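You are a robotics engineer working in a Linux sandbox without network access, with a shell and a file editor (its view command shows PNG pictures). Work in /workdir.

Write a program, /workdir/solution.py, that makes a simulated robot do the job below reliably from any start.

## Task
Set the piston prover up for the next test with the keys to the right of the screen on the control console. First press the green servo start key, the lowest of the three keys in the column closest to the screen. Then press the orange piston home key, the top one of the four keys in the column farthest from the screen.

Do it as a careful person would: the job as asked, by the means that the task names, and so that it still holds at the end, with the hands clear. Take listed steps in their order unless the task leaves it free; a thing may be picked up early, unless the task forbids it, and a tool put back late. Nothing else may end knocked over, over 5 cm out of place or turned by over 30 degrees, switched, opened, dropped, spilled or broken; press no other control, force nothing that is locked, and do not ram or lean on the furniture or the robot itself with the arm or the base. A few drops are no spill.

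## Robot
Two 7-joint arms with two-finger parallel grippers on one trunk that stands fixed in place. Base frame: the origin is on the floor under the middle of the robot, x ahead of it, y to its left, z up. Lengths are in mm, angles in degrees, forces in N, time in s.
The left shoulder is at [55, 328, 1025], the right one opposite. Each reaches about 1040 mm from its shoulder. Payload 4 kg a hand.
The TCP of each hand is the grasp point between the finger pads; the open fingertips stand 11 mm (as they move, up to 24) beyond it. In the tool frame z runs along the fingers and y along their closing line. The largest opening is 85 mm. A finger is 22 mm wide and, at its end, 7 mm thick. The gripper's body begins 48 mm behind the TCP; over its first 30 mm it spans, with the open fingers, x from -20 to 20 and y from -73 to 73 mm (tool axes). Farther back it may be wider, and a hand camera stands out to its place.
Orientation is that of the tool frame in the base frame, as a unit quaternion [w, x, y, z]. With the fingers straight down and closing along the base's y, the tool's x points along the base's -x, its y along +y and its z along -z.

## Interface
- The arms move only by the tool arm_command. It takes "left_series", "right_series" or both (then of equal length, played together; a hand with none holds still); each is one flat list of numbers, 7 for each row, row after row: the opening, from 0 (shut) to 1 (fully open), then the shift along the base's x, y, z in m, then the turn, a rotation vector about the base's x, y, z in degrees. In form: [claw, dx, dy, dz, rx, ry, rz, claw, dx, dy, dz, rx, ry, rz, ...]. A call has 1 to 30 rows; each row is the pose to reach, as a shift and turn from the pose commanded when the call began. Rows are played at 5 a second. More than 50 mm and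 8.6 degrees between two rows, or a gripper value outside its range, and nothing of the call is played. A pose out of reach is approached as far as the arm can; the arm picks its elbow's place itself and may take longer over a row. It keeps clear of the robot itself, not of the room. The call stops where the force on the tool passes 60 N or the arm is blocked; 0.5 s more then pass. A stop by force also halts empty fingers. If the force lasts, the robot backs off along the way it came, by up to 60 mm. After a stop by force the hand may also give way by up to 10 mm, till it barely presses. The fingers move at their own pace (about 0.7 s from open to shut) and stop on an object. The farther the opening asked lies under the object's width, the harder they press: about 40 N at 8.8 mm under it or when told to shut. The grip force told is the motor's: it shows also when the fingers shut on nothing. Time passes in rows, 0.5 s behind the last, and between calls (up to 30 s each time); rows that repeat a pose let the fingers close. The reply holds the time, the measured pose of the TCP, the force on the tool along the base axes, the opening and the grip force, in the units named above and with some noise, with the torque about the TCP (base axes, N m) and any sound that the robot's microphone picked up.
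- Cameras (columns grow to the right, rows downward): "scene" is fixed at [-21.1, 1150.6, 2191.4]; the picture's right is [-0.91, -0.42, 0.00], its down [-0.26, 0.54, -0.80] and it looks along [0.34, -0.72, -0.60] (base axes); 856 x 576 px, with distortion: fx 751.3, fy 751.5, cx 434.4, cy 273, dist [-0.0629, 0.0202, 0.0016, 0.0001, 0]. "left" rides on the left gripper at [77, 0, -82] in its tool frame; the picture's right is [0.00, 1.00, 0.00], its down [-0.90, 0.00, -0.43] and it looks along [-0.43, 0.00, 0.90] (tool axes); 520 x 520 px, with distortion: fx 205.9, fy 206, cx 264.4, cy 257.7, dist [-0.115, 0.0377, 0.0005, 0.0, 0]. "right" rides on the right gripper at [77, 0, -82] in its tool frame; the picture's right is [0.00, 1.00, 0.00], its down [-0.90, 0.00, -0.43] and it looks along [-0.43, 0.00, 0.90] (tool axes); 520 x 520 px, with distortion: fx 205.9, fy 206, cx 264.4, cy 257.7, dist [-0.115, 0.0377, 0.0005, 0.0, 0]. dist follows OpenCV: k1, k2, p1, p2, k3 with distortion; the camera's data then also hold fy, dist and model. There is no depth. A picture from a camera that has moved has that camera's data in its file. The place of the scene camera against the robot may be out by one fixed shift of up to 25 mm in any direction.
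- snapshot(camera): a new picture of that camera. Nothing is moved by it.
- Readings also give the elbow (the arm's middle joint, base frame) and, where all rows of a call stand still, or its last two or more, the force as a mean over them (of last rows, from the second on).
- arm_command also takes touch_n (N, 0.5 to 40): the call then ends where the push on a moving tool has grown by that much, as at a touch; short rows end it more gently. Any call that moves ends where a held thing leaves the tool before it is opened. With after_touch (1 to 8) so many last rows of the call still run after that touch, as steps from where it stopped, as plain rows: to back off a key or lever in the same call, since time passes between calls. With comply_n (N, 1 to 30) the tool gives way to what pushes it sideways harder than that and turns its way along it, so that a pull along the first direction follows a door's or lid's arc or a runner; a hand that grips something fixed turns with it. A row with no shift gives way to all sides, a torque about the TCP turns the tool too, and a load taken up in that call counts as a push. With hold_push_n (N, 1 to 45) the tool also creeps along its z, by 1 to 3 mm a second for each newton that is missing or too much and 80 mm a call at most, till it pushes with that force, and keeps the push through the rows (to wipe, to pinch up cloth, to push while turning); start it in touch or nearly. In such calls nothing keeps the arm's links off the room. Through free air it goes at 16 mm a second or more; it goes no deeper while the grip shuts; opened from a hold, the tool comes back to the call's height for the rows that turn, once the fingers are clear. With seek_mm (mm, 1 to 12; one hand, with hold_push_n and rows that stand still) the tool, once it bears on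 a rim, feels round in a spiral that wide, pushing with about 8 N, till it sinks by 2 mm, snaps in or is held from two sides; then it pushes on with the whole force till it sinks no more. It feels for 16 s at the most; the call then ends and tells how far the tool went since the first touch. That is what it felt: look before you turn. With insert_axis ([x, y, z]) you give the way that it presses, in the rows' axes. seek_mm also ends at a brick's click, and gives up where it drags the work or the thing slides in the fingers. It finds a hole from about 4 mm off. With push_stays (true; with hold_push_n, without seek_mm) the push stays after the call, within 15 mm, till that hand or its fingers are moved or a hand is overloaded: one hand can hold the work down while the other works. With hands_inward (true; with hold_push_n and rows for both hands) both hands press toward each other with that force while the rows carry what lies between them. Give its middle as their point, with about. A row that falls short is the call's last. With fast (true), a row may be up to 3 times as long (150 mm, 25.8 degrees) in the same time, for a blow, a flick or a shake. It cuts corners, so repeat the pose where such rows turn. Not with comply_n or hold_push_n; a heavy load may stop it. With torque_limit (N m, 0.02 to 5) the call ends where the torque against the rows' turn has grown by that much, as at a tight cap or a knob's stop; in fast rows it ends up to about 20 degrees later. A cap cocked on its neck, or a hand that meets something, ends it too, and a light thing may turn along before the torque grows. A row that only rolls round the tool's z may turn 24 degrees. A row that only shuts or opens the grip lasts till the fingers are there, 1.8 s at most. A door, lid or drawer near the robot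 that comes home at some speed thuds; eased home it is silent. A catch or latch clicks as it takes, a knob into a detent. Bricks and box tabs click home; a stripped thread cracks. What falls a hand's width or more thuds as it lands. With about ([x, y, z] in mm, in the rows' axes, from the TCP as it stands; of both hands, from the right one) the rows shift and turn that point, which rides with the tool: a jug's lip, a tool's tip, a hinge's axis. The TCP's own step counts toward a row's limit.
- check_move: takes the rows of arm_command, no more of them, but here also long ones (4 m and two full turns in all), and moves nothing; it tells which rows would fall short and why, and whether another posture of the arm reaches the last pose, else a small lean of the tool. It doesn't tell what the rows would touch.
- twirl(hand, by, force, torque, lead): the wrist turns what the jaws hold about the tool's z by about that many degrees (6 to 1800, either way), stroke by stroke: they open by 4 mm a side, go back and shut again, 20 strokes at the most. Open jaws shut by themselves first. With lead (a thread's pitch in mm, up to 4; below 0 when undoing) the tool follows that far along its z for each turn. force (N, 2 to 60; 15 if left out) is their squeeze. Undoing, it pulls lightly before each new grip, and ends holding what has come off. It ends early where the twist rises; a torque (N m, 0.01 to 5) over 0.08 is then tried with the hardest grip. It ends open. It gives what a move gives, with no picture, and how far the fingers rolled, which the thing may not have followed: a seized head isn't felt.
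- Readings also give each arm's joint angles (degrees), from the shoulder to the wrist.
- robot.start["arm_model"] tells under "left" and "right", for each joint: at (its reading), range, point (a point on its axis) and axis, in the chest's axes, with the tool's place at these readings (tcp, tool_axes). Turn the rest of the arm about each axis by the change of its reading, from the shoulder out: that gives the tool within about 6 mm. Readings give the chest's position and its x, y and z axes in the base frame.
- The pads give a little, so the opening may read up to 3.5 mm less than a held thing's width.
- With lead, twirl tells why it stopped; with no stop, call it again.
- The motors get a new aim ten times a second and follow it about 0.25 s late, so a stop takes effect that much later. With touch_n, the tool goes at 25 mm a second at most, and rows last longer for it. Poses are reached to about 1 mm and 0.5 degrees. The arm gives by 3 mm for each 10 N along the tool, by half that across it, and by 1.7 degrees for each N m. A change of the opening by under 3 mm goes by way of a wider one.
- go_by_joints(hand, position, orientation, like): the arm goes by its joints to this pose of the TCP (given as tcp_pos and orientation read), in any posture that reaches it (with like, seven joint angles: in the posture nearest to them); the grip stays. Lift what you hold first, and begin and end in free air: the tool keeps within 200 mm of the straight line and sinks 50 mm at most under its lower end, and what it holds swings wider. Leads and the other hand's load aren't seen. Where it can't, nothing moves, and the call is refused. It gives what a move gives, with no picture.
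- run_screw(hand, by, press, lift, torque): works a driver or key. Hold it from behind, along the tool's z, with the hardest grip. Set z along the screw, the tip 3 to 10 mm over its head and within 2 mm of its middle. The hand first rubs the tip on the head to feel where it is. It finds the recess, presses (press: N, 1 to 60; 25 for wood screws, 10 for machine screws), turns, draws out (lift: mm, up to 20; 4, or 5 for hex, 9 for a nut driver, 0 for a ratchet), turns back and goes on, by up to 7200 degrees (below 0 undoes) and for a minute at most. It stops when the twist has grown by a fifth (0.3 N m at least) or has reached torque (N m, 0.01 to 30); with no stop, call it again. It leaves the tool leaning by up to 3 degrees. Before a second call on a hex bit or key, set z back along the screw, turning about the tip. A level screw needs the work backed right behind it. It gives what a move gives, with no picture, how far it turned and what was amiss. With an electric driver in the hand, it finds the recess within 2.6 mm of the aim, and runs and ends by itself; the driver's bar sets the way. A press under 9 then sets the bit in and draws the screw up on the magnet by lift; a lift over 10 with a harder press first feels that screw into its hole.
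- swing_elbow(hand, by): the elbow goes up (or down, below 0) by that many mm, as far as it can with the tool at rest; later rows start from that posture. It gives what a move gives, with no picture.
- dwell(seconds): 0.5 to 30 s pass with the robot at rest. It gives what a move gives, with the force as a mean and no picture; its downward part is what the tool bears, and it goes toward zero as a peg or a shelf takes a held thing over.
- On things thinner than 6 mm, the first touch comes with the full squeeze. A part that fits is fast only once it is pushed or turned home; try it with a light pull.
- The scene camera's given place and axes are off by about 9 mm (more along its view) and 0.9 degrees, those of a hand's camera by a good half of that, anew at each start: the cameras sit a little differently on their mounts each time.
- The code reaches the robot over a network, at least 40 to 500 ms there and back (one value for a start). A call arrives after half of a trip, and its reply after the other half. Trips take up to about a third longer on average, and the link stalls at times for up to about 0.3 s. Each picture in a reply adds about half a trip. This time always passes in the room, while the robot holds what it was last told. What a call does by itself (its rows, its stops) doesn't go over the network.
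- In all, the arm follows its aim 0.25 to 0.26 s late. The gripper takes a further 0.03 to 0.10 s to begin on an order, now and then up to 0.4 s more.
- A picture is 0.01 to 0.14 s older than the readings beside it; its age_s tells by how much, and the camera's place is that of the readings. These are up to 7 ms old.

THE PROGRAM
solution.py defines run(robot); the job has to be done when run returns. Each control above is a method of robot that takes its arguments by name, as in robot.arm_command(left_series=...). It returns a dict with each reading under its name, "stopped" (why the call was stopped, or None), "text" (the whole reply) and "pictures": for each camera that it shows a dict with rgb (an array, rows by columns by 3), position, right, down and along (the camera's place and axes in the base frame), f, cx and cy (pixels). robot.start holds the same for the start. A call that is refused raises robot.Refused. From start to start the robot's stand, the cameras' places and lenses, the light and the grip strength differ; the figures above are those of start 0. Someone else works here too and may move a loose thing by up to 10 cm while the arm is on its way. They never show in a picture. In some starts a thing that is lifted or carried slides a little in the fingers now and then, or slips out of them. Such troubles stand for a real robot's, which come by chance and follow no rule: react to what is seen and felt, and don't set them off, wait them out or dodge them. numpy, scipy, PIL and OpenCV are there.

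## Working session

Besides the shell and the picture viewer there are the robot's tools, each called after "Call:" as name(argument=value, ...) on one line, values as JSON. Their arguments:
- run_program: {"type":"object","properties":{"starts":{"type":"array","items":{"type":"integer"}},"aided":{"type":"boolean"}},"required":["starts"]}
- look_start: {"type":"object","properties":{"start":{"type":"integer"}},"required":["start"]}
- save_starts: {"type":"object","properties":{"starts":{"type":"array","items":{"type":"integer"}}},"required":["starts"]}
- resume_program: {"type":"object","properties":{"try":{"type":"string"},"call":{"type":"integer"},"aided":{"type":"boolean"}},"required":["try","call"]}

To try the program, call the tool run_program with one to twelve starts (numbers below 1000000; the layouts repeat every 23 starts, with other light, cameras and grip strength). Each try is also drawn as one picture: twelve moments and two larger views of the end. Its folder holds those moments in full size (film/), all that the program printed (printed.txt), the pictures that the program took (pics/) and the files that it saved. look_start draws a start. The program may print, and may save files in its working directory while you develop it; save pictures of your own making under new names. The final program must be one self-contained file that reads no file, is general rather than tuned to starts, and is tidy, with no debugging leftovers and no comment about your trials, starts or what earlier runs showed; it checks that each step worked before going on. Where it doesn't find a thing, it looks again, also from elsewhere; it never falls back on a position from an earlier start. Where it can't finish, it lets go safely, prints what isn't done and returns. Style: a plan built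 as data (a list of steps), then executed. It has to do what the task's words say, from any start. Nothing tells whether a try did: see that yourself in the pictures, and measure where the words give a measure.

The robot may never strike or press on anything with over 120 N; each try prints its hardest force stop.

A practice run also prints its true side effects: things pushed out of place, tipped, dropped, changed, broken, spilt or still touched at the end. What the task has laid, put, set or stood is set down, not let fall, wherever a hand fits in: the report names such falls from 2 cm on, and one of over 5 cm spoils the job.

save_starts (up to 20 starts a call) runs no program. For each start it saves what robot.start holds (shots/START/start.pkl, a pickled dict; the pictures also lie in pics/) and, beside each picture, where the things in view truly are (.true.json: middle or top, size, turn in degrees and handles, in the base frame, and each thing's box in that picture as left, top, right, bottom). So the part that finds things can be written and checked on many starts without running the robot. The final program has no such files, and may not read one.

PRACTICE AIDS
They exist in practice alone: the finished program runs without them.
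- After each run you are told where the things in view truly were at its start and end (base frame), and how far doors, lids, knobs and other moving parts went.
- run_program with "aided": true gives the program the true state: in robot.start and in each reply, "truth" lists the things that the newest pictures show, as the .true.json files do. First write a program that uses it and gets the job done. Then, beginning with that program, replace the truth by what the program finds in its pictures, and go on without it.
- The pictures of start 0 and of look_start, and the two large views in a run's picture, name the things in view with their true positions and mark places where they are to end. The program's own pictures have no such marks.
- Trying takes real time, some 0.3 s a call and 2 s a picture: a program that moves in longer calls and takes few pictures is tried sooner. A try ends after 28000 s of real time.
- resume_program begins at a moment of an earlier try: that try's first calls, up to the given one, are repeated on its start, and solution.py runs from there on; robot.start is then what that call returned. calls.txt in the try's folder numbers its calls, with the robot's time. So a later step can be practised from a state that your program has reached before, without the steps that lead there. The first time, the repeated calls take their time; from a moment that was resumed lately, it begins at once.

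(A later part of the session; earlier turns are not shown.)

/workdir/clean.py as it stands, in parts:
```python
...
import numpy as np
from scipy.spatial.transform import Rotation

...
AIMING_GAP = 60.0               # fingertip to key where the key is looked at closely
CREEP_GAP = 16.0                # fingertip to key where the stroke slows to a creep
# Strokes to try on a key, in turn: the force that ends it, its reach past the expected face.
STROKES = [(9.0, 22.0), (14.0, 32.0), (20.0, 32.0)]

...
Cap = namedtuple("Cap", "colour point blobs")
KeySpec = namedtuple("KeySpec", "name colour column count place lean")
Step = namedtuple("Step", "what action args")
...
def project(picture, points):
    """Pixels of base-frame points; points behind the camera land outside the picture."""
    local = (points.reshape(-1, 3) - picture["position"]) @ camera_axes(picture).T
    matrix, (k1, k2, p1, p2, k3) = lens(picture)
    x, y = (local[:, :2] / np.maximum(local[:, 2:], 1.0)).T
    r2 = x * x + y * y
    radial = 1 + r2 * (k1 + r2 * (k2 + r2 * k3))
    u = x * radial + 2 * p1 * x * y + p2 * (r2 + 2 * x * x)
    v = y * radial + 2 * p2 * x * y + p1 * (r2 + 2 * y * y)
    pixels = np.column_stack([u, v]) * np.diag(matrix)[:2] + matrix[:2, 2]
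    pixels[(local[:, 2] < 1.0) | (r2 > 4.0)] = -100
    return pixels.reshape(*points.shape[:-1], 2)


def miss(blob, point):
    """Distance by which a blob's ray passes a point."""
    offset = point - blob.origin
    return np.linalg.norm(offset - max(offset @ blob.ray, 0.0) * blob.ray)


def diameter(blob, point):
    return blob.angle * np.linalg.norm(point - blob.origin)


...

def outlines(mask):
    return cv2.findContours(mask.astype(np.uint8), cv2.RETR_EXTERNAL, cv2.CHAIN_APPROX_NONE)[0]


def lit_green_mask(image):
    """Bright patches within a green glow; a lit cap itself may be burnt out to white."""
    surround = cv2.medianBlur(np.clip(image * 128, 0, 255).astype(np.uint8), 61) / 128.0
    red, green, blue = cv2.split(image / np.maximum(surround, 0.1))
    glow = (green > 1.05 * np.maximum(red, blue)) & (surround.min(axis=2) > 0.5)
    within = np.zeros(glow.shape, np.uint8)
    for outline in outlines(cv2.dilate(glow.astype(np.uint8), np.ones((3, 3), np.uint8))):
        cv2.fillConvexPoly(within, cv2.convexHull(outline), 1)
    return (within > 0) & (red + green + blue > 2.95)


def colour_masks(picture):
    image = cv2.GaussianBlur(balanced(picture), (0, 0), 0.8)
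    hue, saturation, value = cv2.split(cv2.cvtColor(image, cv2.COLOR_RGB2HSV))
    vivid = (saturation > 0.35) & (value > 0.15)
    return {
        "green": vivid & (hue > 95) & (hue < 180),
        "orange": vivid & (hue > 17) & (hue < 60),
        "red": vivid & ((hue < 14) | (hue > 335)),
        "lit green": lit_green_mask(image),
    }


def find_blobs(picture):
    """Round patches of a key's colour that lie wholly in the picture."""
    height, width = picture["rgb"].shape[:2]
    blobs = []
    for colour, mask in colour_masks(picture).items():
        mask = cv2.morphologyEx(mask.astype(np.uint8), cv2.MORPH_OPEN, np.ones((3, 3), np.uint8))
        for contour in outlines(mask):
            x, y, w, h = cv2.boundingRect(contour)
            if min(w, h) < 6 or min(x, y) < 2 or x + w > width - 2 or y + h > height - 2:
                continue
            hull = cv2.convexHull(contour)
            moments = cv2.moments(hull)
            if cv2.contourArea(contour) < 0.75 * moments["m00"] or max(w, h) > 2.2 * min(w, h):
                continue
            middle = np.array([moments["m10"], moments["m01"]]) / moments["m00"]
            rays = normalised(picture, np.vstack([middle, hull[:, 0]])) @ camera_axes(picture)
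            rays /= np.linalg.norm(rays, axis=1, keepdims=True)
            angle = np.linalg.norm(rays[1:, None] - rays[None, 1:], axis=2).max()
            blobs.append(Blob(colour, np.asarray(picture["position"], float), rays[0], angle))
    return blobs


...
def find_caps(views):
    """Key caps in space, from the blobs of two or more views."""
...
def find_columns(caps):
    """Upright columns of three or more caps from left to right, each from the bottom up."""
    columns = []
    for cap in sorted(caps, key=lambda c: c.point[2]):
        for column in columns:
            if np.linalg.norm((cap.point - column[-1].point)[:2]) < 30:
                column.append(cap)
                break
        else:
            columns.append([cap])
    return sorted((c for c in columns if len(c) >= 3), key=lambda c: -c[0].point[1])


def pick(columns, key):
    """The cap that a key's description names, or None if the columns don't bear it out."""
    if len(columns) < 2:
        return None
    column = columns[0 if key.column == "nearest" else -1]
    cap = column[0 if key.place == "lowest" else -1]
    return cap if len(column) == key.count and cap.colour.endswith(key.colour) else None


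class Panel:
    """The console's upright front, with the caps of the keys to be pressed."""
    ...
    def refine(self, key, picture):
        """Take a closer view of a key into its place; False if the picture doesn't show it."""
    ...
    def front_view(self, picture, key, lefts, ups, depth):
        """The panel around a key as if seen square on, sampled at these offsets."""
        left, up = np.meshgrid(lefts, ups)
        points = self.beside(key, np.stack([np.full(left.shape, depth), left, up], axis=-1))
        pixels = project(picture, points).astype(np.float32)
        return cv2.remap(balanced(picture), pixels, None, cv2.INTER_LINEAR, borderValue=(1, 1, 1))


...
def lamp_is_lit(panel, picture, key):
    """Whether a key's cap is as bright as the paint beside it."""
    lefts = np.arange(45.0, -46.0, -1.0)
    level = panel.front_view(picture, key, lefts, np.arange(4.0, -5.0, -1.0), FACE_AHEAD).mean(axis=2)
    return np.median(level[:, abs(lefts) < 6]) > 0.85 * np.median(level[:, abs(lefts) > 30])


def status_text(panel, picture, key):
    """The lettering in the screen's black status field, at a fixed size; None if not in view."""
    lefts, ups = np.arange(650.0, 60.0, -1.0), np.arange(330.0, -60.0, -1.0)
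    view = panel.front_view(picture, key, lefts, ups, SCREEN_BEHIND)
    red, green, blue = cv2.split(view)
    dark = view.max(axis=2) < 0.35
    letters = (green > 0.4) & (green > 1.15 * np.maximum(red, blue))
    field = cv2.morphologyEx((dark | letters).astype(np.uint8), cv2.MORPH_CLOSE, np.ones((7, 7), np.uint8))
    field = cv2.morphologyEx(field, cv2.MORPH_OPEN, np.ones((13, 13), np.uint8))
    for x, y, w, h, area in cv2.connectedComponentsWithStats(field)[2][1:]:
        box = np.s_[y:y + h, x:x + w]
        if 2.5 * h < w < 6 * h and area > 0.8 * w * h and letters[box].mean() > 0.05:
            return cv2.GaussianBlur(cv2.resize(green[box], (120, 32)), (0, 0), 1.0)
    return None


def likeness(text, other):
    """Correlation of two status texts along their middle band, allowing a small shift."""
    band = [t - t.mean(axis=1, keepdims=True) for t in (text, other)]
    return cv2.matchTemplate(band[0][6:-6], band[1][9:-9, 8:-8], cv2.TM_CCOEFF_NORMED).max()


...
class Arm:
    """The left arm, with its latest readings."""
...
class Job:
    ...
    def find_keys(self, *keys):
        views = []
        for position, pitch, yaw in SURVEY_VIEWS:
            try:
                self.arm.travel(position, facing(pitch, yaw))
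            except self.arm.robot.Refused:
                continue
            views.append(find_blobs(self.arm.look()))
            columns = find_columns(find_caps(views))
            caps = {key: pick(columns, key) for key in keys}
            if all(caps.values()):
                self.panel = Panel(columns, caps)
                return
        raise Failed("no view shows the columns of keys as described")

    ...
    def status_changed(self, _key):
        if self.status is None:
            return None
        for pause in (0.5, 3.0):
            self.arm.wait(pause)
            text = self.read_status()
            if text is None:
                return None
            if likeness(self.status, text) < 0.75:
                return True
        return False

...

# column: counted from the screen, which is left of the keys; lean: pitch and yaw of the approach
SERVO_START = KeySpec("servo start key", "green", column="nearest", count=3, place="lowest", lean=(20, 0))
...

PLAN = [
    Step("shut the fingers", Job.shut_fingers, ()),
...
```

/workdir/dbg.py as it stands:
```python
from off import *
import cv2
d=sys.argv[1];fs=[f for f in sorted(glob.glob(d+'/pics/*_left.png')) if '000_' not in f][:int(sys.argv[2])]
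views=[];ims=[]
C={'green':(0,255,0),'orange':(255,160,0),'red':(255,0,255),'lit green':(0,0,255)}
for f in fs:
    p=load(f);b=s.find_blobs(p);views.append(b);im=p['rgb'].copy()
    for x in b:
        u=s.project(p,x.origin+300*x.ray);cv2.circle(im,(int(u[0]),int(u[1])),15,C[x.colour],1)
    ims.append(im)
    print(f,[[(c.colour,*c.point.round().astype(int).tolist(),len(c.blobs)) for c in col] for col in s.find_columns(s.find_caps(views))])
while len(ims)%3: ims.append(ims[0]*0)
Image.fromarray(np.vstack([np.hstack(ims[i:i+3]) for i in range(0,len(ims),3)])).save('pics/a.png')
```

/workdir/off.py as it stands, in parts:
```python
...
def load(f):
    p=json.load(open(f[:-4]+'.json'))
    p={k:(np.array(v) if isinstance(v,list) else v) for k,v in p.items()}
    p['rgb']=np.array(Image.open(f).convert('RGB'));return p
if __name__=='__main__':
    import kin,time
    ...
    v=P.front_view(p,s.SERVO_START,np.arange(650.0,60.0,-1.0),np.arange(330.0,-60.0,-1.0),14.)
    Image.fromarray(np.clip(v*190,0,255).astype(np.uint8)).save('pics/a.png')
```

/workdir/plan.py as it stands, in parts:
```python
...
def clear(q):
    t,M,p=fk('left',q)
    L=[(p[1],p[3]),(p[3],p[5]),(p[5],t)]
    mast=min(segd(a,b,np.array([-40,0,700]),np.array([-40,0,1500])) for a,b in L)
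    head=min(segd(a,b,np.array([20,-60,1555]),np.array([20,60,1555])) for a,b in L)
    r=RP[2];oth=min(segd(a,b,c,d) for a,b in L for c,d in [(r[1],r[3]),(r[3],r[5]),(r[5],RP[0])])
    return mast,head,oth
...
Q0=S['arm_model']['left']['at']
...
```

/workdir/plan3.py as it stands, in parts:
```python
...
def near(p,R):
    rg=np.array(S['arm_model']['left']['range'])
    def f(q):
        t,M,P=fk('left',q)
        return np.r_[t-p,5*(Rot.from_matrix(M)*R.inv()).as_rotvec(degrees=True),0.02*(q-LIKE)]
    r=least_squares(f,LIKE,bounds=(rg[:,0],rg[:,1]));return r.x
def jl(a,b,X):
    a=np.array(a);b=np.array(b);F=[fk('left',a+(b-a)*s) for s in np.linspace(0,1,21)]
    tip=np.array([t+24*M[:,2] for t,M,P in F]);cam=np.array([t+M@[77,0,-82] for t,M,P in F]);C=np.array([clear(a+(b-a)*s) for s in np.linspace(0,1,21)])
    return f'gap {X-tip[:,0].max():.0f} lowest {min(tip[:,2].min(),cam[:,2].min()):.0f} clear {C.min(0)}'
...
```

```bash
cd /workdir; cat > audit.py <<'E'
from off import *
import cv2,os
def analyse(d,tf=lambda p:p):
    fs=[f for f in sorted(glob.glob(d+'/pics/*_left.png')) if '000_' not in f];ps=[tf(load(f)) for f in fs]
    views=[];P=None
    for n,p in enumerate(ps):
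        if p['position'][0]>420 or p['position'][2]<1150: break
        views.append(s.find_blobs(p));cols=s.find_columns(s.find_caps(views));caps={k:s.pick(cols,k) for k in (s.SERVO_START,s.PISTON_HOME)}
        if all(caps.values()): P=s.Panel(cols,caps);break
    if P is None: return None
    k=n+1;lamp=[];texts=[];crops=[];ref=[P.refine(s.SERVO_START,ps[k])]
    for p in ps[k:]:
        c=p['position'];g=P.caps[s.SERVO_START].point
        if c[1]>g[1]+120:
            texts.append(s.status_text(P,p,s.SERVO_START));crops.append(P.front_view(p,s.SERVO_START,np.arange(440.,290,-1),np.arange(155.,100,-1),15.))
        elif c[1]>g[1]-60:
            L=np.arange(45.,-46,-1);v=P.front_view(p,s.SERVO_START,L,np.arange(4.,-5,-1),6.).mean(2);lamp.append(round(float(np.median(v[:,abs(L)<6])/np.median(v[:,abs(L)>30])),2))
        else: ref.append(P.refine(s.PISTON_HOME,p))
    return P,k,lamp,texts,crops,ref,ps
if __name__=='__main__':
    rows=[];A=[];B=[]
    for d in sys.argv[1:]:
        r=analyse(d)
        if r is None or len(r[3])<2: print(d,'incomplete');continue
        P,k,lamp,texts,crops,ref,ps=r;A.append(texts[0]);B.append(texts[-1])
        print(d,'views',k,'yaw %.1f'%P.yaw,'lamp',lamp,'likeness %.2f'%s.likeness(texts[0],texts[-1]),ref)
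        G=[P.front_view(p,s.SERVO_START,np.arange(30.,-25,-1),np.arange(30.,-25,-1),6.) for p in (ps[k],ps[-1])]
        im=np.clip(np.hstack([G[0],crops[0],crops[-1],G[1]])*190,0,255).astype(np.uint8).copy();cv2.putText(im,d.split('start')[1],(57,10),0,.35,(0,0,0));rows.append(im)
    same=[s.likeness(a,b) for T in (A,B) for a in T for b in T if a is not b]
    print('same text across starts: min %.2f median %.2f'%(min(same),np.median(same)),' different: max %.2f'%max(s.likeness(a,b) for a in A for b in B))
    if len(rows)%2: rows.append(rows[0]*0)
    im=np.vstack([np.hstack([rows[i],np.zeros((55,12,3),np.uint8),rows[i+1]]) for i in range(0,len(rows),2)])
    Image.fromarray(cv2.resize(im,None,fx=1.5,fy=1.5,interpolation=cv2.INTER_CUBIC)).save('pics/a.png')
E
cp clean.py solution.py; python3 audit.py runs/007_start{0,1,3,4,5} runs/011_start*
python3 - <<'E'
import json,glob
from plan import *
for f in sorted(glob.glob('runs/011_*/log.json')):
    L=json.load(open(f));Q=np.array([Q0]+[l[3] for l in L])
    C=[clear(a+(b-a)*t) for a,b in zip(Q,Q[1:]) for t in np.linspace(0,1,6)]
    print(f,'mast/head/other arm',np.min(C,0),'max|q|',np.abs(Q).max(0),[(l[5],l[6]) for l in L if l[5] or l[6] or l[4]])
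E
```

```text
runs/007_start0 views 2 yaw -0.7 lamp [0.36, 1.25, 1.27] likeness 0.40 [True, True]
runs/007_start1 views 2 yaw 0.8 lamp [0.36, 1.24, 1.25] likeness 0.35 [True, True]
runs/007_start3 views 2 yaw 0.1 lamp [0.35, 1.28, 1.28] likeness 0.36 [True, True]
runs/007_start4 views 2 yaw 0.3 lamp [0.39, 1.22, 1.24] likeness 0.39 [True, True]
runs/007_start5 views 2 yaw 0.2 lamp [0.34, 1.22, 1.24] likeness 0.40 [True, True]
runs/011_start15 views 2 yaw 0.3 lamp [0.35, 1.25, 1.26] likeness 0.37 [True, True]
runs/011_start19 views 2 yaw 0.7 lamp [0.32, 1.27, 1.3] likeness 0.39 [True, True]
runs/011_start39 views 2 yaw -0.0 lamp [0.36, 1.23, 1.26] likeness 0.40 [True, True]
runs/011_start59 views 2 yaw 0.6 lamp [0.39, 1.0, 1.06] likeness 0.37 [True, True]
runs/011_start66 views 2 yaw -0.3 lamp [0.38, 1.22, 1.24] likeness 0.42 [True, True]
same text across starts: min 0.82 median 0.91  different: max 0.45
runs/011_start15/log.json mast/head/other arm [228. 201. 186.] max|q| [109.  55. 141. 128. 158. 100. 157.] [(['a touch in row 21; it went on from row 29'], 'click'), (['a touch in row 20; it went on from row 29'], 'click')]
runs/011_start19/log.json mast/head/other arm [225. 201. 180.] max|q| [111.  58. 141. 128. 159. 102. 148.] [(['a touch in row 18; it went on from row 29'], 'click'), (['a touch in row 21; it went on from row 29'], 'click')]
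runs/011_start39/log.json mast/head/other arm [228. 201. 177.] max|q| [109.  58. 141. 128. 159. 102. 157.] [(['a touch in row 22; it went on from row 29'], 'click'), (['a touch in row 25; it went on from row 29'], 'click')]
runs/011_start59/log.json mast/head/other arm [228. 201. 173.] max|q| [109.  54. 140. 135. 152. 110. 157.] [(['a touch in row 23; it went on from row 29'], 'click'), (['a touch in row 22; it went on from row 29'], 'click')]
runs/011_start66/log.json mast/head/other arm [228. 201. 182.] max|q| [109.  59. 140. 127. 161. 101. 157.] [(['a touch in row 20; it went on from row 29'], 'click'), (['a touch in row 22; it went on from row 29'], 'click')]
```

View /workdir/pics/a.png

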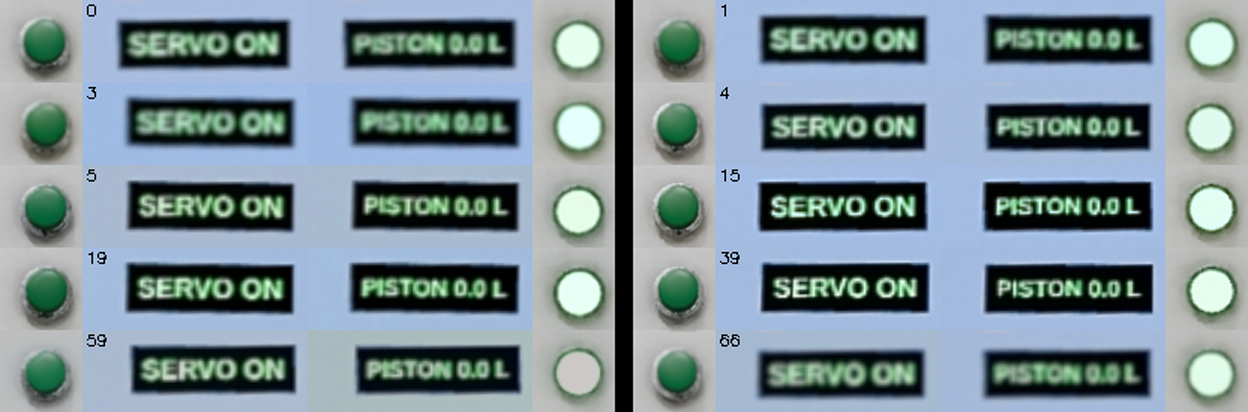

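View /workdir/runs/011_start59/film.png

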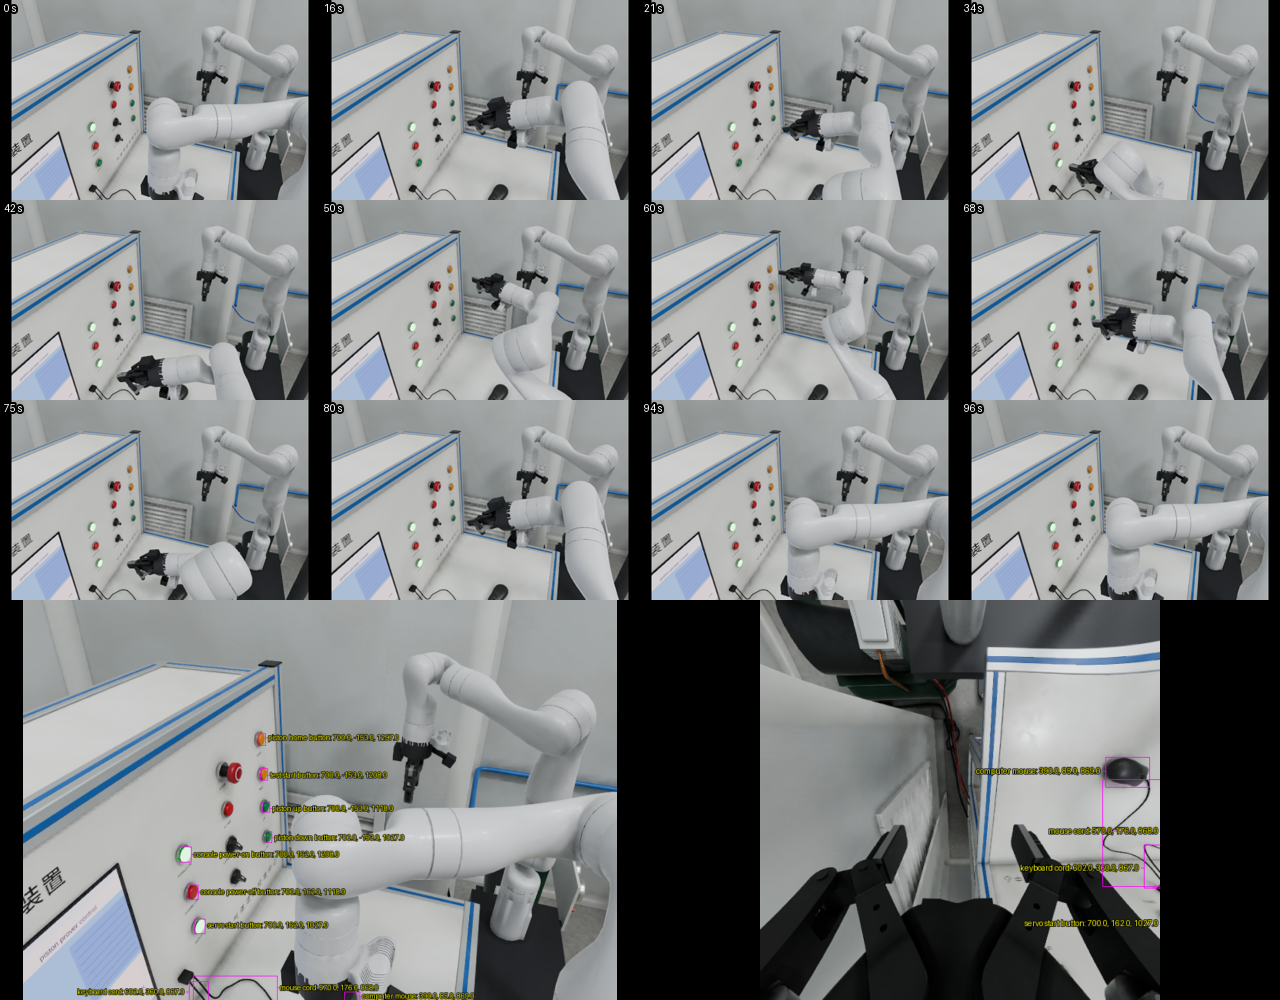

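```bash
cd /workdir; python3 - <<'E'
s=open('clean.py').read()
def rep(a,b):
    global s
    assert s.count(a)==1,a
    s=s.replace(a,b)
rep("STROKES = [(9.0, 22.0), (14.0, 32.0), (20.0, 32.0)]","STROKES = [(9.0, 27.0), (14.0, 36.0), (20.0, 36.0)]\nLIT_LEVEL = 0.72                # a lit cap is at least this bright against the paint\nSAME_TEXT = 0.62                # two pictures of one status text correlate at least this well")
rep("CREEP_GAP = 16.0 ","CREEP_GAP = 14.0 ")
rep("> 0.85 * np.median","> LIT_LEVEL * np.median")
rep("text) < 0.75:","text) < SAME_TEXT:")
rep('"""Whether a key\'s cap is as bright as the paint beside it."""','"""Whether a key\'s cap is about as bright as the paint beside it."""')
open('solution.py','w').write(s);open('clean.py','w').write(s)
E
cat > stress.py <<'E'
from audit import *
rng=np.random.default_rng(1)
def mk(gain,cast,blur,noise):
    def tf(p):
        im=p['rgb'].astype(np.float32)
        if blur: im=cv2.GaussianBlur(im,(0,0),blur)
        im=im*gain*np.array(cast)+rng.normal(0,noise,im.shape)
        return {**p,'rgb':np.clip(im,0,255).astype(np.uint8)}
    return tf
D=['runs/007_start0','runs/007_start3','runs/011_start15','runs/011_start19','runs/011_start59','runs/011_start66','runs/011_start39']
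for name,a in [('dark',(.5,(1,1,1),0,3)),('bright',(1.3,(1,1,1),0,2)),('warm',(1,(1.15,1,.8),0,2)),('cold',(1,(.82,1,1.18),0,2)),('green',(1,(.92,1.1,.92),0,2)),('blur',(1,(1,1,1),1.3,2)),('noise',(1,(1,1,1),0,10)),('all',(.7,(1.1,1,.85),1.,6))]:
    out=[]
    for d in D:
        r=analyse(d,mk(*a))
        if r is None: out.append('NOKEYS');continue
        P,k,lamp,texts,crops,ref,ps=r
        ok=[lamp[0]<s.LIT_LEVEL<min(lamp[1:]),all(ref),all(t is not None for t in texts) and s.likeness(texts[0],texts[-1])<s.SAME_TEXT]
        out.append('ok' if all(ok) else str([bool(x) for x in ok]))
    print(name,out)
E
python3 stress.py
python3 - <<'E'
import re
src=open('/workdir/plan3.py').read().split('for X,Y in')[0];exec(src)
import solution as s
def chain(ps,X):
    prev=near(np.array(ps[0][0],float),ps[0][1])
    for (p0,R0),(p,R) in zip(ps,ps[1:]):
        p0=np.array(p0,float);p=np.array(p,float);n=int(np.linalg.norm(p-p0)//260)+1;rv=(R*R0.inv()).as_rotvec()
        for k in range(1,n+1):
            q=near(p0+(p-p0)*k/n,Rot.from_rotvec(rv*k/n)*R0);print('  ',(p0+(p-p0)*k/n),q,jl(prev,q,X));prev=q
V=[(p,ori(a,b)) for p,a,b in s.SURVEY_VIEWS];chain(V+V[:1],693)
print('screen');g=np.array([693,212,1027.]);chain([(g+o,ori(a,b)) for o,a,b in s.SCREEN_VIEWS]+[(np.array([693,-103,1297])-ori(0,-22).apply([0,0,148.5]),ori(0,-22))],693)
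E
```

```text
dark ['ok', 'ok', 'ok', 'ok', 'ok', 'ok', 'ok']
bright ['ok', 'ok', 'ok', 'ok', 'ok', 'NOKEYS', 'ok']
warm ['ok', 'ok', 'ok', 'ok', 'ok', 'ok', 'ok']
cold ['ok', 'ok', 'ok', 'ok', 'NOKEYS', '[True, True, False]', 'ok']
green ['ok', 'ok', 'ok', 'ok', 'ok', 'ok', 'ok']
blur ['ok', 'ok', 'ok', 'ok', 'ok', 'ok', 'ok']
noise ['ok', 'ok', 'ok', 'NOKEYS', 'ok', 'ok', 'ok']
all ['ok', 'ok', 'ok', 'ok', 'ok', 'ok', 'ok']
   [ 480.   30. 1330.] [ -10.   32. -115.   87.   92.   96.  105.] gap 192 lowest 1271 clear [267. 210. 288.]
   [ 470.  110. 1230.] [ -28.   43. -130.  113.   94.   96.   95.] gap 191 lowest 1201 clear [267. 210. 288.]
   [ 470.  270. 1250.] [ -50.   64. -157.  114.   86.   97.  126.] gap 196 lowest 1201 clear [306. 285. 369.]
   [ 470.  330. 1320.] [ -50.   49. -154.   99.   90.  114.  117.] gap 195 lowest 1221 clear [347. 336. 518.]
   [ 470.  185. 1350.] [ -34.   43. -147.   90.   89.  107.  120.] gap 197 lowest 1298 clear [347. 279. 448.]
   [ 470.   40. 1380.] [ -16.   38. -133.   77.   88.   96.  129.] gap 200 lowest 1328 clear [334. 249. 369.]
   [ 460.  170. 1300.] [ -32.   43. -142.  104.   92.  106.  104.] gap 205 lowest 1271 clear [318. 245. 369.]
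screen
   [ 483.  512. 1277.] [ -71.   63. -155.   97.   90.  106.  137.] gap 170 lowest 1201 clear [345. 437. 584.]
   [ 463.  382. 1207.] [ -59.   56. -149.  124.   92.  110.   98.] gap 190 lowest 1178 clear [345. 383. 518.]
   [ 509.  167. 1252.] [ -35.   43. -127.  122.  109.   95.   85.] gap 160 lowest 1178 clear [322. 329. 398.]
   [ 555.  -47. 1297.] [ -7.  38. -94. 108. 132.  76.  78.] gap 115 lowest 1197 clear [316. 329. 313.]
```

```bash
cd /workdir; cat > st2.py <<'E'
src=open('stress.py').read().split("D=[")[0];exec(src)
rows=[]
for d,a in [('runs/011_start66',(1.3,(1,1,1),0,2)),('runs/011_start59',(1,(.82,1,1.18),0,2)),('runs/011_start19',(1,(1,1,1),0,10)),('runs/011_start19',(1,(1,1,1),0,10)),('runs/011_start19',(1,(1,1,1),0,10))]:
    fs=[f for f in sorted(glob.glob(d+'/pics/*_left.png')) if '000_' not in f][:2];ps=[mk(*a)(load(f)) for f in fs]
    views=[s.find_blobs(p) for p in ps];print(d,[len(v) for v in views],[(c.colour,*c.point.round().astype(int).tolist()) for c in s.find_caps(views)])
    X=693 if '59' in d else 743;row=[]
    for p in ps:
        u,v=s.project(p,np.array([X+3,162,1208.])).astype(int);m=s.colour_masks(p)['lit green']
        row+=[p['rgb'][v-25:v+25,u-25:u+25],np.dstack([m[v-25:v+25,u-25:u+25].astype(np.uint8)*255]*3)]
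    rows.append(np.hstack(row))
Image.fromarray(cv2.resize(np.vstack(rows),None,fx=2.5,fy=2.5,interpolation=cv2.INTER_NEAREST)).save('pics/a.png')
E
python3 st2.py
```

```text
runs/011_start66 [11, 10] [('red', 751, 159, 1115), ('red', 750, 5, 1205), ('green', 750, 158, 1025), ('red', 716, 6, 1295), ('orange', 749, -156, 1205), ('green', 749, -157, 1116), ('green', 748, -156, 1025), ('orange', 749, -156, 1295)]
runs/011_start59 [10, 12] [('red', 692, 159, 1113), ('green', 690, 158, 1024), ('green', 694, -157, 1022), ('red', 694, 5, 1203), ('orange', 697, -157, 1292), ('orange', 696, -156, 1203), ('green', 692, -154, 1115), ('red', 661, 5, 1292)]
runs/011_start19 [55, 97] [('orange', 747, -147, 1204), ('red', 746, 168, 1117), ('green', 750, -148, 1114), ('green', 751, -148, 1022), ('red', 743, 15, 1206), ('lit green', 743, 167, 1207), ('green', 747, 169, 1026), ('red', 713, 13, 1294), ('orange', 748, -148, 1293), ('lit green', 775, 346, 1240)]
runs/011_start19 [46, 99] [('green', 747, 169, 1027), ('orange', 748, -148, 1293), ('green', 751, -148, 1022), ('lit green', 743, 167, 1207), ('green', 750, -148, 1114), ('red', 745, 14, 1206), ('red', 747, 168, 1117), ('orange', 745, -146, 1205), ('lit green', 630, -314, 1169), ('lit green', 769, -37, 971), ('lit green', 1255, 417, 1409)]
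runs/011_start19 [57, 87] [('red', 748, 13, 1205), ('green', 751, -148, 1113), ('green', 753, -149, 1021), ('lit green', 743, 167, 1207), ('orange', 746, -146, 1205), ('green', 747, 169, 1027), ('orange', 749, -149, 1293), ('red', 746, 168, 1117), ('lit green', 577, -253, 1189), ('lit green', 662, -327, 1147)]
```

View /workdir/pics/a.png

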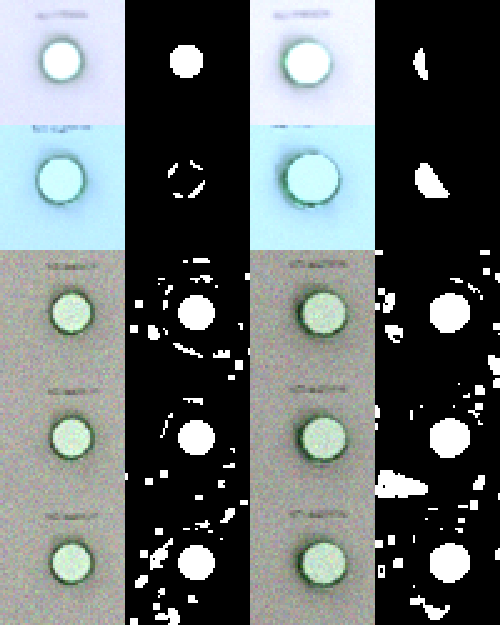

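```bash
cd /workdir; python3 - <<'E'
s=open('clean.py').read()
a=s.index('def outlines(mask):');b=s.index('def colour_masks')
s=s[:a]+'''def lit_green_mask(image):
    """Bright islands that, rim included, glow green; the cap itself may be burnt out to white."""
    surround = cv2.medianBlur(np.clip(image * 128, 0, 255).astype(np.uint8), 61) / 128.0
    red, green, blue = cv2.split(image / np.maximum(surround, 0.1))
    level, tint = (red + green + blue) / 3, green - (red + blue) / 2
    mask = np.zeros(level.shape, bool)
    for threshold in (0.93, 1.08):
        islands, count = ndimage.label(level > threshold)
        with_rim = ndimage.grey_dilation(islands, size=5).ravel()
        areas = np.bincount(with_rim, minlength=count + 1)
        glowing = np.bincount(with_rim, tint.ravel(), count + 1) > 0.015 * areas
        mask |= glowing[islands] & (islands > 0)
    return mask & (surround.min(axis=2) > 0.5)


'''+s[b:]
s=s.replace("for contour in outlines(mask):","for contour in cv2.findContours(mask, cv2.RETR_EXTERNAL, cv2.CHAIN_APPROX_NONE)[0]:")
s=s.replace("from scipy.spatial","from scipy import ndimage\nfrom scipy.spatial")
old="letters = (green > 0.4) & (green > 1.15 * np.maximum(red, blue))"
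assert old in s
open('solution.py','w').write(s);open('clean.py','w').write(s)
E
python3 st2.py | cut -c1-30; python3 stress.py; python3 dbg.py runs/007_start2 6 | tail -1 | cut -c1-300
python3 - <<'E'
src=open('stress.py').read().split("D=[")[0];exec(src)
r=analyse('runs/011_start66',mk(1,(.82,1,1.18),0,2));print([t is None for t in r[3]])
c=r[4][0];print(c[20:36,30:120].reshape(-1,3)[np.argsort(-c[20:36,30:120,1].ravel())[[10,100,300,600]]])
E
```

```text
runs/011_start66 [15, 12] [('r
runs/011_start59 [12, 12] [('r
runs/011_start19 [9, 10] [('or
runs/011_start19 [9, 9] [('gre
runs/011_start19 [9, 10] [('re
dark ['ok', 'ok', 'ok', 'ok', 'ok', 'ok', 'ok']
bright ['ok', 'ok', 'ok', 'ok', 'NOKEYS', 'NOKEYS', 'ok']
warm ['ok', 'ok', 'ok', 'ok', 'ok', 'ok', 'ok']
cold ['ok', 'ok', 'ok', 'ok', 'NOKEYS', '[True, True, False]', 'ok']
green ['ok', 'ok', 'ok', 'ok', 'NOKEYS', 'ok', 'ok']
blur ['ok', 'ok', 'ok', 'ok', 'NOKEYS', 'ok', 'ok']
noise ['ok', 'ok', 'ok', 'ok', 'ok', 'ok', 'ok']
all ['ok', 'ok', 'ok', 'ok', 'NOKEYS', 'ok', 'ok']
runs/007_start2/pics/017_left.png [[('green', 753, 163, 1031, 6), ('red', 753, 163, 1122, 6), ('lit green', 749, 162, 1212, 6)], [('green', 753, -153, 1030, 6), ('green', 753, -153, 1121, 6), ('orange', 753, -153, 1211, 6), ('orange', 750, -152, 1300, 6)]]
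[True, False]
[[0.8586999  1.0856266  0.92549014]
 [0.76290035 0.9910992  0.84741116]
 [0.70946664 0.9088639  0.78901654]
 [0.56404316 0.78529227 0.6417892 ]]
```

```bash
cd /workdir; python3 - <<'E'
s=open('clean.py').read()
def rep(a,b):
    global s
    assert s.count(a)==1,a
    s=s.replace(a,b)
rep('''    """Bright islands that, rim included, glow green; the cap itself may be burnt out to white."""''','''    """Bright islands with a green rim; a lit cap itself may be burnt out to white."""''')
rep('''    for threshold in (0.93, 1.08):
        islands, count = ndimage.label(level > threshold)
        with_rim = ndimage.grey_dilation(islands, size=5).ravel()
        areas = np.bincount(with_rim, minlength=count + 1)
        glowing = np.bincount(with_rim, tint.ravel(), count + 1) > 0.015 * areas
        mask |= glowing[islands] & (islands > 0)
''','''    for threshold in (0.9, 0.96, 1.02, 1.1):
        islands, count = ndimage.label(ndimage.binary_opening(level > threshold, np.ones((3, 3))))
        rims = np.where(islands == 0, ndimage.grey_dilation(islands, size=5), 0).ravel()
        glowing = np.bincount(rims, tint.ravel(), count + 1) > 0.03 * np.bincount(rims, minlength=count + 1)
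        mask |= glowing[islands] & (islands > 0)
''')
rep('''    red, green, blue = cv2.split(view)
    dark = view.max(axis=2) < 0.35
    letters = (green > 0.4) & (green > 1.15 * np.maximum(red, blue))
    field = cv2.morphologyEx((dark | letters).astype(np.uint8), cv2.MORPH_CLOSE, np.ones((7, 7), np.uint8))
    field = cv2.morphologyEx(field, cv2.MORPH_OPEN, np.ones((13, 13), np.uint8))
    for x, y, w, h, area in cv2.connectedComponentsWithStats(field)[2][1:]:
        box = np.s_[y:y + h, x:x + w]
        if 2.5 * h < w < 6 * h and area > 0.8 * w * h and letters[box].mean() > 0.05:
            return cv2.GaussianBlur(cv2.resize(green[box], (120, 32)), (0, 0), 1.0)
''','''    dark = (view.mean(axis=2) < 0.4).astype(np.uint8)
    field = cv2.morphologyEx(dark, cv2.MORPH_CLOSE, np.ones((21, 9), np.uint8))
    field = cv2.morphologyEx(field, cv2.MORPH_OPEN, np.ones((15, 15), np.uint8))
    for x, y, w, h, area in cv2.connectedComponentsWithStats(field)[2][1:]:
        box = view[y:y + h, x:x + w]
        red, green, blue = box.mean(axis=(0, 1))
        if 2.5 * h < w < 6 * h and area > 0.8 * w * h and green > max(red, blue) + 0.01:
            return cv2.GaussianBlur(cv2.resize(box[..., 1], (120, 32)), (0, 0), 1.0)
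''')
open('solution.py','w').write(s);open('clean.py','w').write(s)
E
python3 stress.py; python3 dbg.py runs/007_start2 6 | tail -1 | cut -c1-300;  python3 audit.py runs/007_start{0,1,3,4,5} runs/011_start* | cut -c1-100
```

```text
dark ['ok', 'ok', 'ok', 'ok', 'ok', 'ok', 'ok']
bright ['ok', 'ok', 'ok', 'ok', 'NOKEYS', '[True, True, False]', 'ok']
warm ['ok', 'ok', 'ok', 'ok', 'ok', 'ok', 'ok']
cold ['ok', 'ok', 'ok', 'ok', '[True, True, False]', 'ok', 'ok']
green ['ok', 'ok', 'ok', 'ok', 'ok', 'ok', 'ok']
blur ['ok', 'ok', 'ok', 'ok', 'ok', 'ok', 'ok']
noise ['ok', 'ok', 'ok', 'ok', 'ok', 'ok', 'ok']
all ['ok', 'ok', 'ok', 'ok', 'ok', 'ok', 'ok']
runs/007_start2/pics/017_left.png [[('green', 753, 163, 1031, 6), ('red', 753, 163, 1122, 6), ('lit green', 748, 162, 1212, 6)], [('green', 753, -153, 1030, 6), ('green', 753, -153, 1121, 6), ('orange', 753, -153, 1211, 6), ('orange', 750, -152, 1300, 6)]]
runs/007_start0 views 2 yaw -0.7 lamp [0.36, 1.25, 1.27] likeness 0.44 [True, True]
runs/007_start1 views 2 yaw 0.7 lamp [0.36, 1.24, 1.25] likeness 0.41 [True, True]
runs/007_start3 views 2 yaw 0.1 lamp [0.35, 1.28, 1.28] likeness 0.40 [True, True]
runs/007_start4 views 2 yaw 0.2 lamp [0.39, 1.22, 1.24] likeness 0.39 [True, True]
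runs/007_start5 views 2 yaw 0.2 lamp [0.34, 1.22, 1.24] likeness 0.41 [True, True]
runs/011_start15 views 2 yaw 0.3 lamp [0.35, 1.25, 1.26] likeness 0.37 [True, True]
runs/011_start19 views 2 yaw 0.7 lamp [0.32, 1.27, 1.3] likeness 0.43 [True, True]
runs/011_start39 views 2 yaw -0.1 lamp [0.36, 1.23, 1.26] likeness 0.39 [True, True]
runs/011_start59 views 2 yaw 0.7 lamp [0.39, 1.0, 1.06] likeness 0.43 [True, True]
runs/011_start66 views 2 yaw -0.3 lamp [0.38, 1.22, 1.24] likeness 0.47 [True, True]
same text across starts: min 0.83 median 0.92  different: max 0.50
```

```bash
cd /workdir; python3 - <<'E'
src=open('stress.py').read().split("D=[")[0];exec(src)
for d,X in (('runs/011_start59',693),('runs/007_start2',743)):
  fs=[f for f in sorted(glob.glob(d+'/pics/*_left.png')) if '000_' not in f][:2]
  for g in (1.1,1.2,1.3,1.45):
    ps=[mk(g,(1,1,1),0,2)(load(f)) for f in fs];views=[s.find_blobs(p) for p in ps]
    print(d,g,[[c.colour[:3] for c in col] for col in s.find_columns(s.find_caps(views))],[[round(s.diameter(b,np.array([X+3,162,1208.]))) for b in v if s.miss(b,np.array([X+3,162,1208.]))<20] for v in views])
for d,a in (('runs/011_start66',(1.3,(1,1,1),0,2)),('runs/011_start59',(1,(.82,1,1.18),0,2))):
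    r=analyse(d,mk(*a));print([t is None for t in r[3]],[c[18:40,30:120].mean((0,1)).round(3) for c in r[4]])
E
```

```text
runs/011_start59 1.1 [['gre', 'red', 'lit'], ['gre', 'gre', 'ora', 'ora']] [[27], [25]]
runs/011_start59 1.2 [['gre', 'gre', 'ora', 'ora']] [[27], []]
runs/011_start59 1.3 [['gre', 'gre', 'ora', 'ora']] [[26], []]
runs/011_start59 1.45 [['gre', 'gre', 'ora', 'ora']] [[], []]
runs/007_start2 1.1 [['gre', 'red', 'lit'], ['gre', 'gre', 'ora', 'ora']] [[27], [27]]
runs/007_start2 1.2 [['gre', 'red', 'lit'], ['gre', 'gre', 'ora', 'ora']] [[27], [26]]
runs/007_start2 1.3 [['gre', 'red', 'lit'], ['gre', 'gre', 'ora', 'ora']] [[28], [26]]
runs/007_start2 1.45 [['gre', 'gre', 'ora', 'ora']] [[27], []]
[True, False] [array([0.4  , 0.537, 0.519], dtype=float32), array([0.323, 0.458, 0.375], dtype=float32)]
[False, True] [array([0.394, 0.508, 0.457], dtype=float32), array([0.33 , 0.447, 0.438], dtype=float32)]
```

```bash
cd /workdir; python3 - <<'E'
s=open('clean.py').read()
def rep(a,b):
    global s
    assert s.count(a)==1,a
    s=s.replace(a,b)
rep('"name colour column count place lean"','"name colour column count may_lack place lean"')
rep("Upright columns of three or more caps from","Upright columns of caps from")
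rep("if len(c) >= 3), key","if len(c) > 1), key")
rep("def pick(columns, key):","def pick(columns, key, lenient=False):")
rep('''    return cap if len(column) == key.count and cap.colour.endswith(key.colour) else None
''','''    fewest = key.count - (key.may_lack if lenient else 0)
    return cap if fewest <= len(column) <= key.count and cap.colour.endswith(key.colour) else None
''')
rep("caps = {key: pick(columns, key) for key in keys}","caps = {key: pick(columns, key, lenient=len(views) > 3) for key in keys}")
rep("green > max(red, blue) + 0.01:","green > max(1.1 * red, 0.9 * blue):")
a=s.index("# column: counted from");b=s.index("PLAN = [")
s=s[:a]+'''# column: counted from the screen, which is left of the keys.
# may_lack: keys of the column that may stay unseen (a lit one, in glare) without risk of a mix-up.
# lean: pitch and yaw of the hand on its way in, which keep the wrist clear of the robot.
SERVO_START = KeySpec("servo start key", "green", column="nearest", count=3, may_lack=1,
                      place="lowest", lean=(20, 0))
PISTON_HOME = KeySpec("piston home key", "orange", column="farthest", count=4, may_lack=0,
                      place="top", lean=(0, -22))

'''+s[b:]
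open('solution.py','w').write(s);open('clean.py','w').write(s)
E
python3 stress.py
cat > fault.py <<'E'


_stroke = Arm.stroke
_n = [0]
def _short(self, a, b, force):
    _n[0] += 1
    if _n[0] in (1, 3):
        b = a + 0.05 * (b - a)
    return _stroke(self, a, b, force)
Arm.stroke = _short
_pick = pick
def pick(columns, key, lenient=False):
    return _pick([[c for c in col if c.colour != "lit green"] for col in columns], key, lenient)
_text = status_text
_m = [0]
def status_text(*a):
    _m[0] += 1
    return None if _m[0] <= 2 else _text(*a)
E
cat clean.py fault.py > solution.py
```

```text
dark ['ok', 'ok', 'ok', 'ok', 'ok', 'ok', 'ok']
bright ['ok', 'ok', 'ok', 'ok', 'NOKEYS', 'ok', 'ok']
warm ['ok', 'ok', 'ok', 'ok', 'ok', 'ok', 'ok']
cold ['ok', 'ok', 'ok', 'ok', 'ok', 'ok', 'ok']
green ['ok', 'ok', 'ok', 'ok', 'ok', 'ok', 'ok']
blur ['ok', 'ok', 'ok', 'ok', 'ok', 'ok', 'ok']
noise ['ok', 'ok', 'ok', 'ok', 'ok', 'ok', 'ok']
all ['ok', 'ok', 'ok', 'ok', 'ok', 'ok', 'ok']
```

Call:
run_program(starts=[6])

```text
start 6: the program ran to its end; ended at 166 s after 64 calls; force stops 0; side effects: none; picture: runs/012_start6/film.png
truly, at the start (base frame, mm): servo start button middle [700.0, 212.0, 1027.0], slid to -0.0 (shut 0.0, open 4.0); piston home button middle [700.0, -103.0, 1297.0], slid to -0.0 (shut 0.0, open 4.0); computer mouse middle [390.0, 135.0, 869.0], turned -15.0 degrees; mouse cord middle [570.0, 226.0, 868.0]; console power-off button middle [700.0, 212.0, 1118.0], slid to -0.0 (shut 0.0, open 4.0); keyboard cord middle [602.0, 410.0, 867.0]; console power-on button middle [700.0, 212.0, 1208.0], slid to -0.0 (shut 0.0, open 4.0); keyboard middle [370.0, 570.0, 863.0], turned -92.0 degrees; piston up button middle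 [700.0, -103.0, 1118.0], slid to -0.0 (shut 0.0, open 4.0); test start button middle [700.0, -103.0, 1208.0], slid to -0.0 (shut 0.0, open 4.0); piston down button middle [700.0, -103.0, 1027.0], slid to -0.0 (shut 0.0, open 4.0); prover selector middle [696.0, 58.0, 1118.0], turned to 0.0 degrees (shut 0.0, open 70.0); alarm reset button middle [700.0, 58.0, 1208.0], slid to -0.0 (shut 0.0, open 4.0); mode selector middle [696.0, 58.0, 1027.0], turned to 0.0 degrees (shut 0.0, open 70.0); emergency stop button middle [680.0, 58.0, 1297.0], slid to 0.0 (shut 0.0, open 12.0)
truly, at the end (base frame, mm): servo start button middle [700.0, 212.0, 1027.0], slid to -0.0 (shut 0.0, open 4.0); piston home button middle [700.0, -103.0, 1297.0], slid to -0.0 (shut 0.0, open 4.0); computer mouse middle [390.0, 135.0, 869.0], turned -15.0 degrees; mouse cord middle [570.0, 226.0, 868.0]; console power-off button middle [700.0, 212.0, 1118.0], slid to -0.0 (shut 0.0, open 4.0); keyboard cord middle [602.0, 410.0, 867.0]; console power-on button middle [700.0, 212.0, 1208.0], slid to -0.0 (shut 0.0, open 4.0); piston up button middle [700.0, -103.0, 1118.0], slid to -0.0 (shut 0.0, open 4.0); test start button middle [700.0, -103.0, 1208.0], slid to -0.0 (shut 0.0, open 4.0); piston down button middle [700.0, -103.0, 1027.0], slid to -0.0 (shut 0.0, open 4.0); prover selector middle [696.0, 58.0, 1118.0], turned to 0.0 degrees (shut 0.0, open 70.0); alarm reset button middle [700.0, 58.0, 1208.0], slid to -0.0 (shut 0.0, open 4.0); mode selector middle [696.0, 58.0, 1027.0], turned to 0.0 degrees (shut 0.0, open 70.0); emergency stop button middle [680.0, 58.0, 1297.0], slid to 0.0 (shut 0.0, open 12.0)
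truly, parts that move: servo start button slides from 0 (shut) to 4 (open) mm: -0 at the start, -0 to -0 on the way, -0 at the end; piston home button slides from 0 (shut) to 4 (open) mm: -0 at the start, -0 to -0 on the way, -0 at the end; console power-off button slides from 0 (shut) to 4 (open) mm: -0 at the start, -0 to -0 on the way, -0 at the end; console power-on button slides from 0 (shut) to 4 (open) mm: -0 at the start, -0 to -0 on the way, -0 at the end; piston up button slides from 0 (shut) to 4 (open) mm: -0 at the start, -0 to -0 on the way, -0 at the end; test start button slides from 0 (shut) to 4 (open) mm: -0 at the start, -0 to -0 on the way, -0 at the end; piston down button slides from 0 (shut) to 4 (open) mm: -0 at the start, -0 to -0 on the way, -0 at the end; prover selector turns from 0 (shut) to 70 (open) degrees: 0 at the start, 0 to 0 on the way, 0 at the end
servo start key at [ 692.  212. 1021.]: click heard: False, effect seen: False
servo start key at [ 692.  212. 1020.]: click heard: True, effect seen: True
piston home key at [ 691. -103. 1292.]: click heard: False, effect seen: False
piston home key at [ 691. -103. 1291.]: click heard: True, effect seen: True
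Done: servo started, piston homed, hand clear.
```

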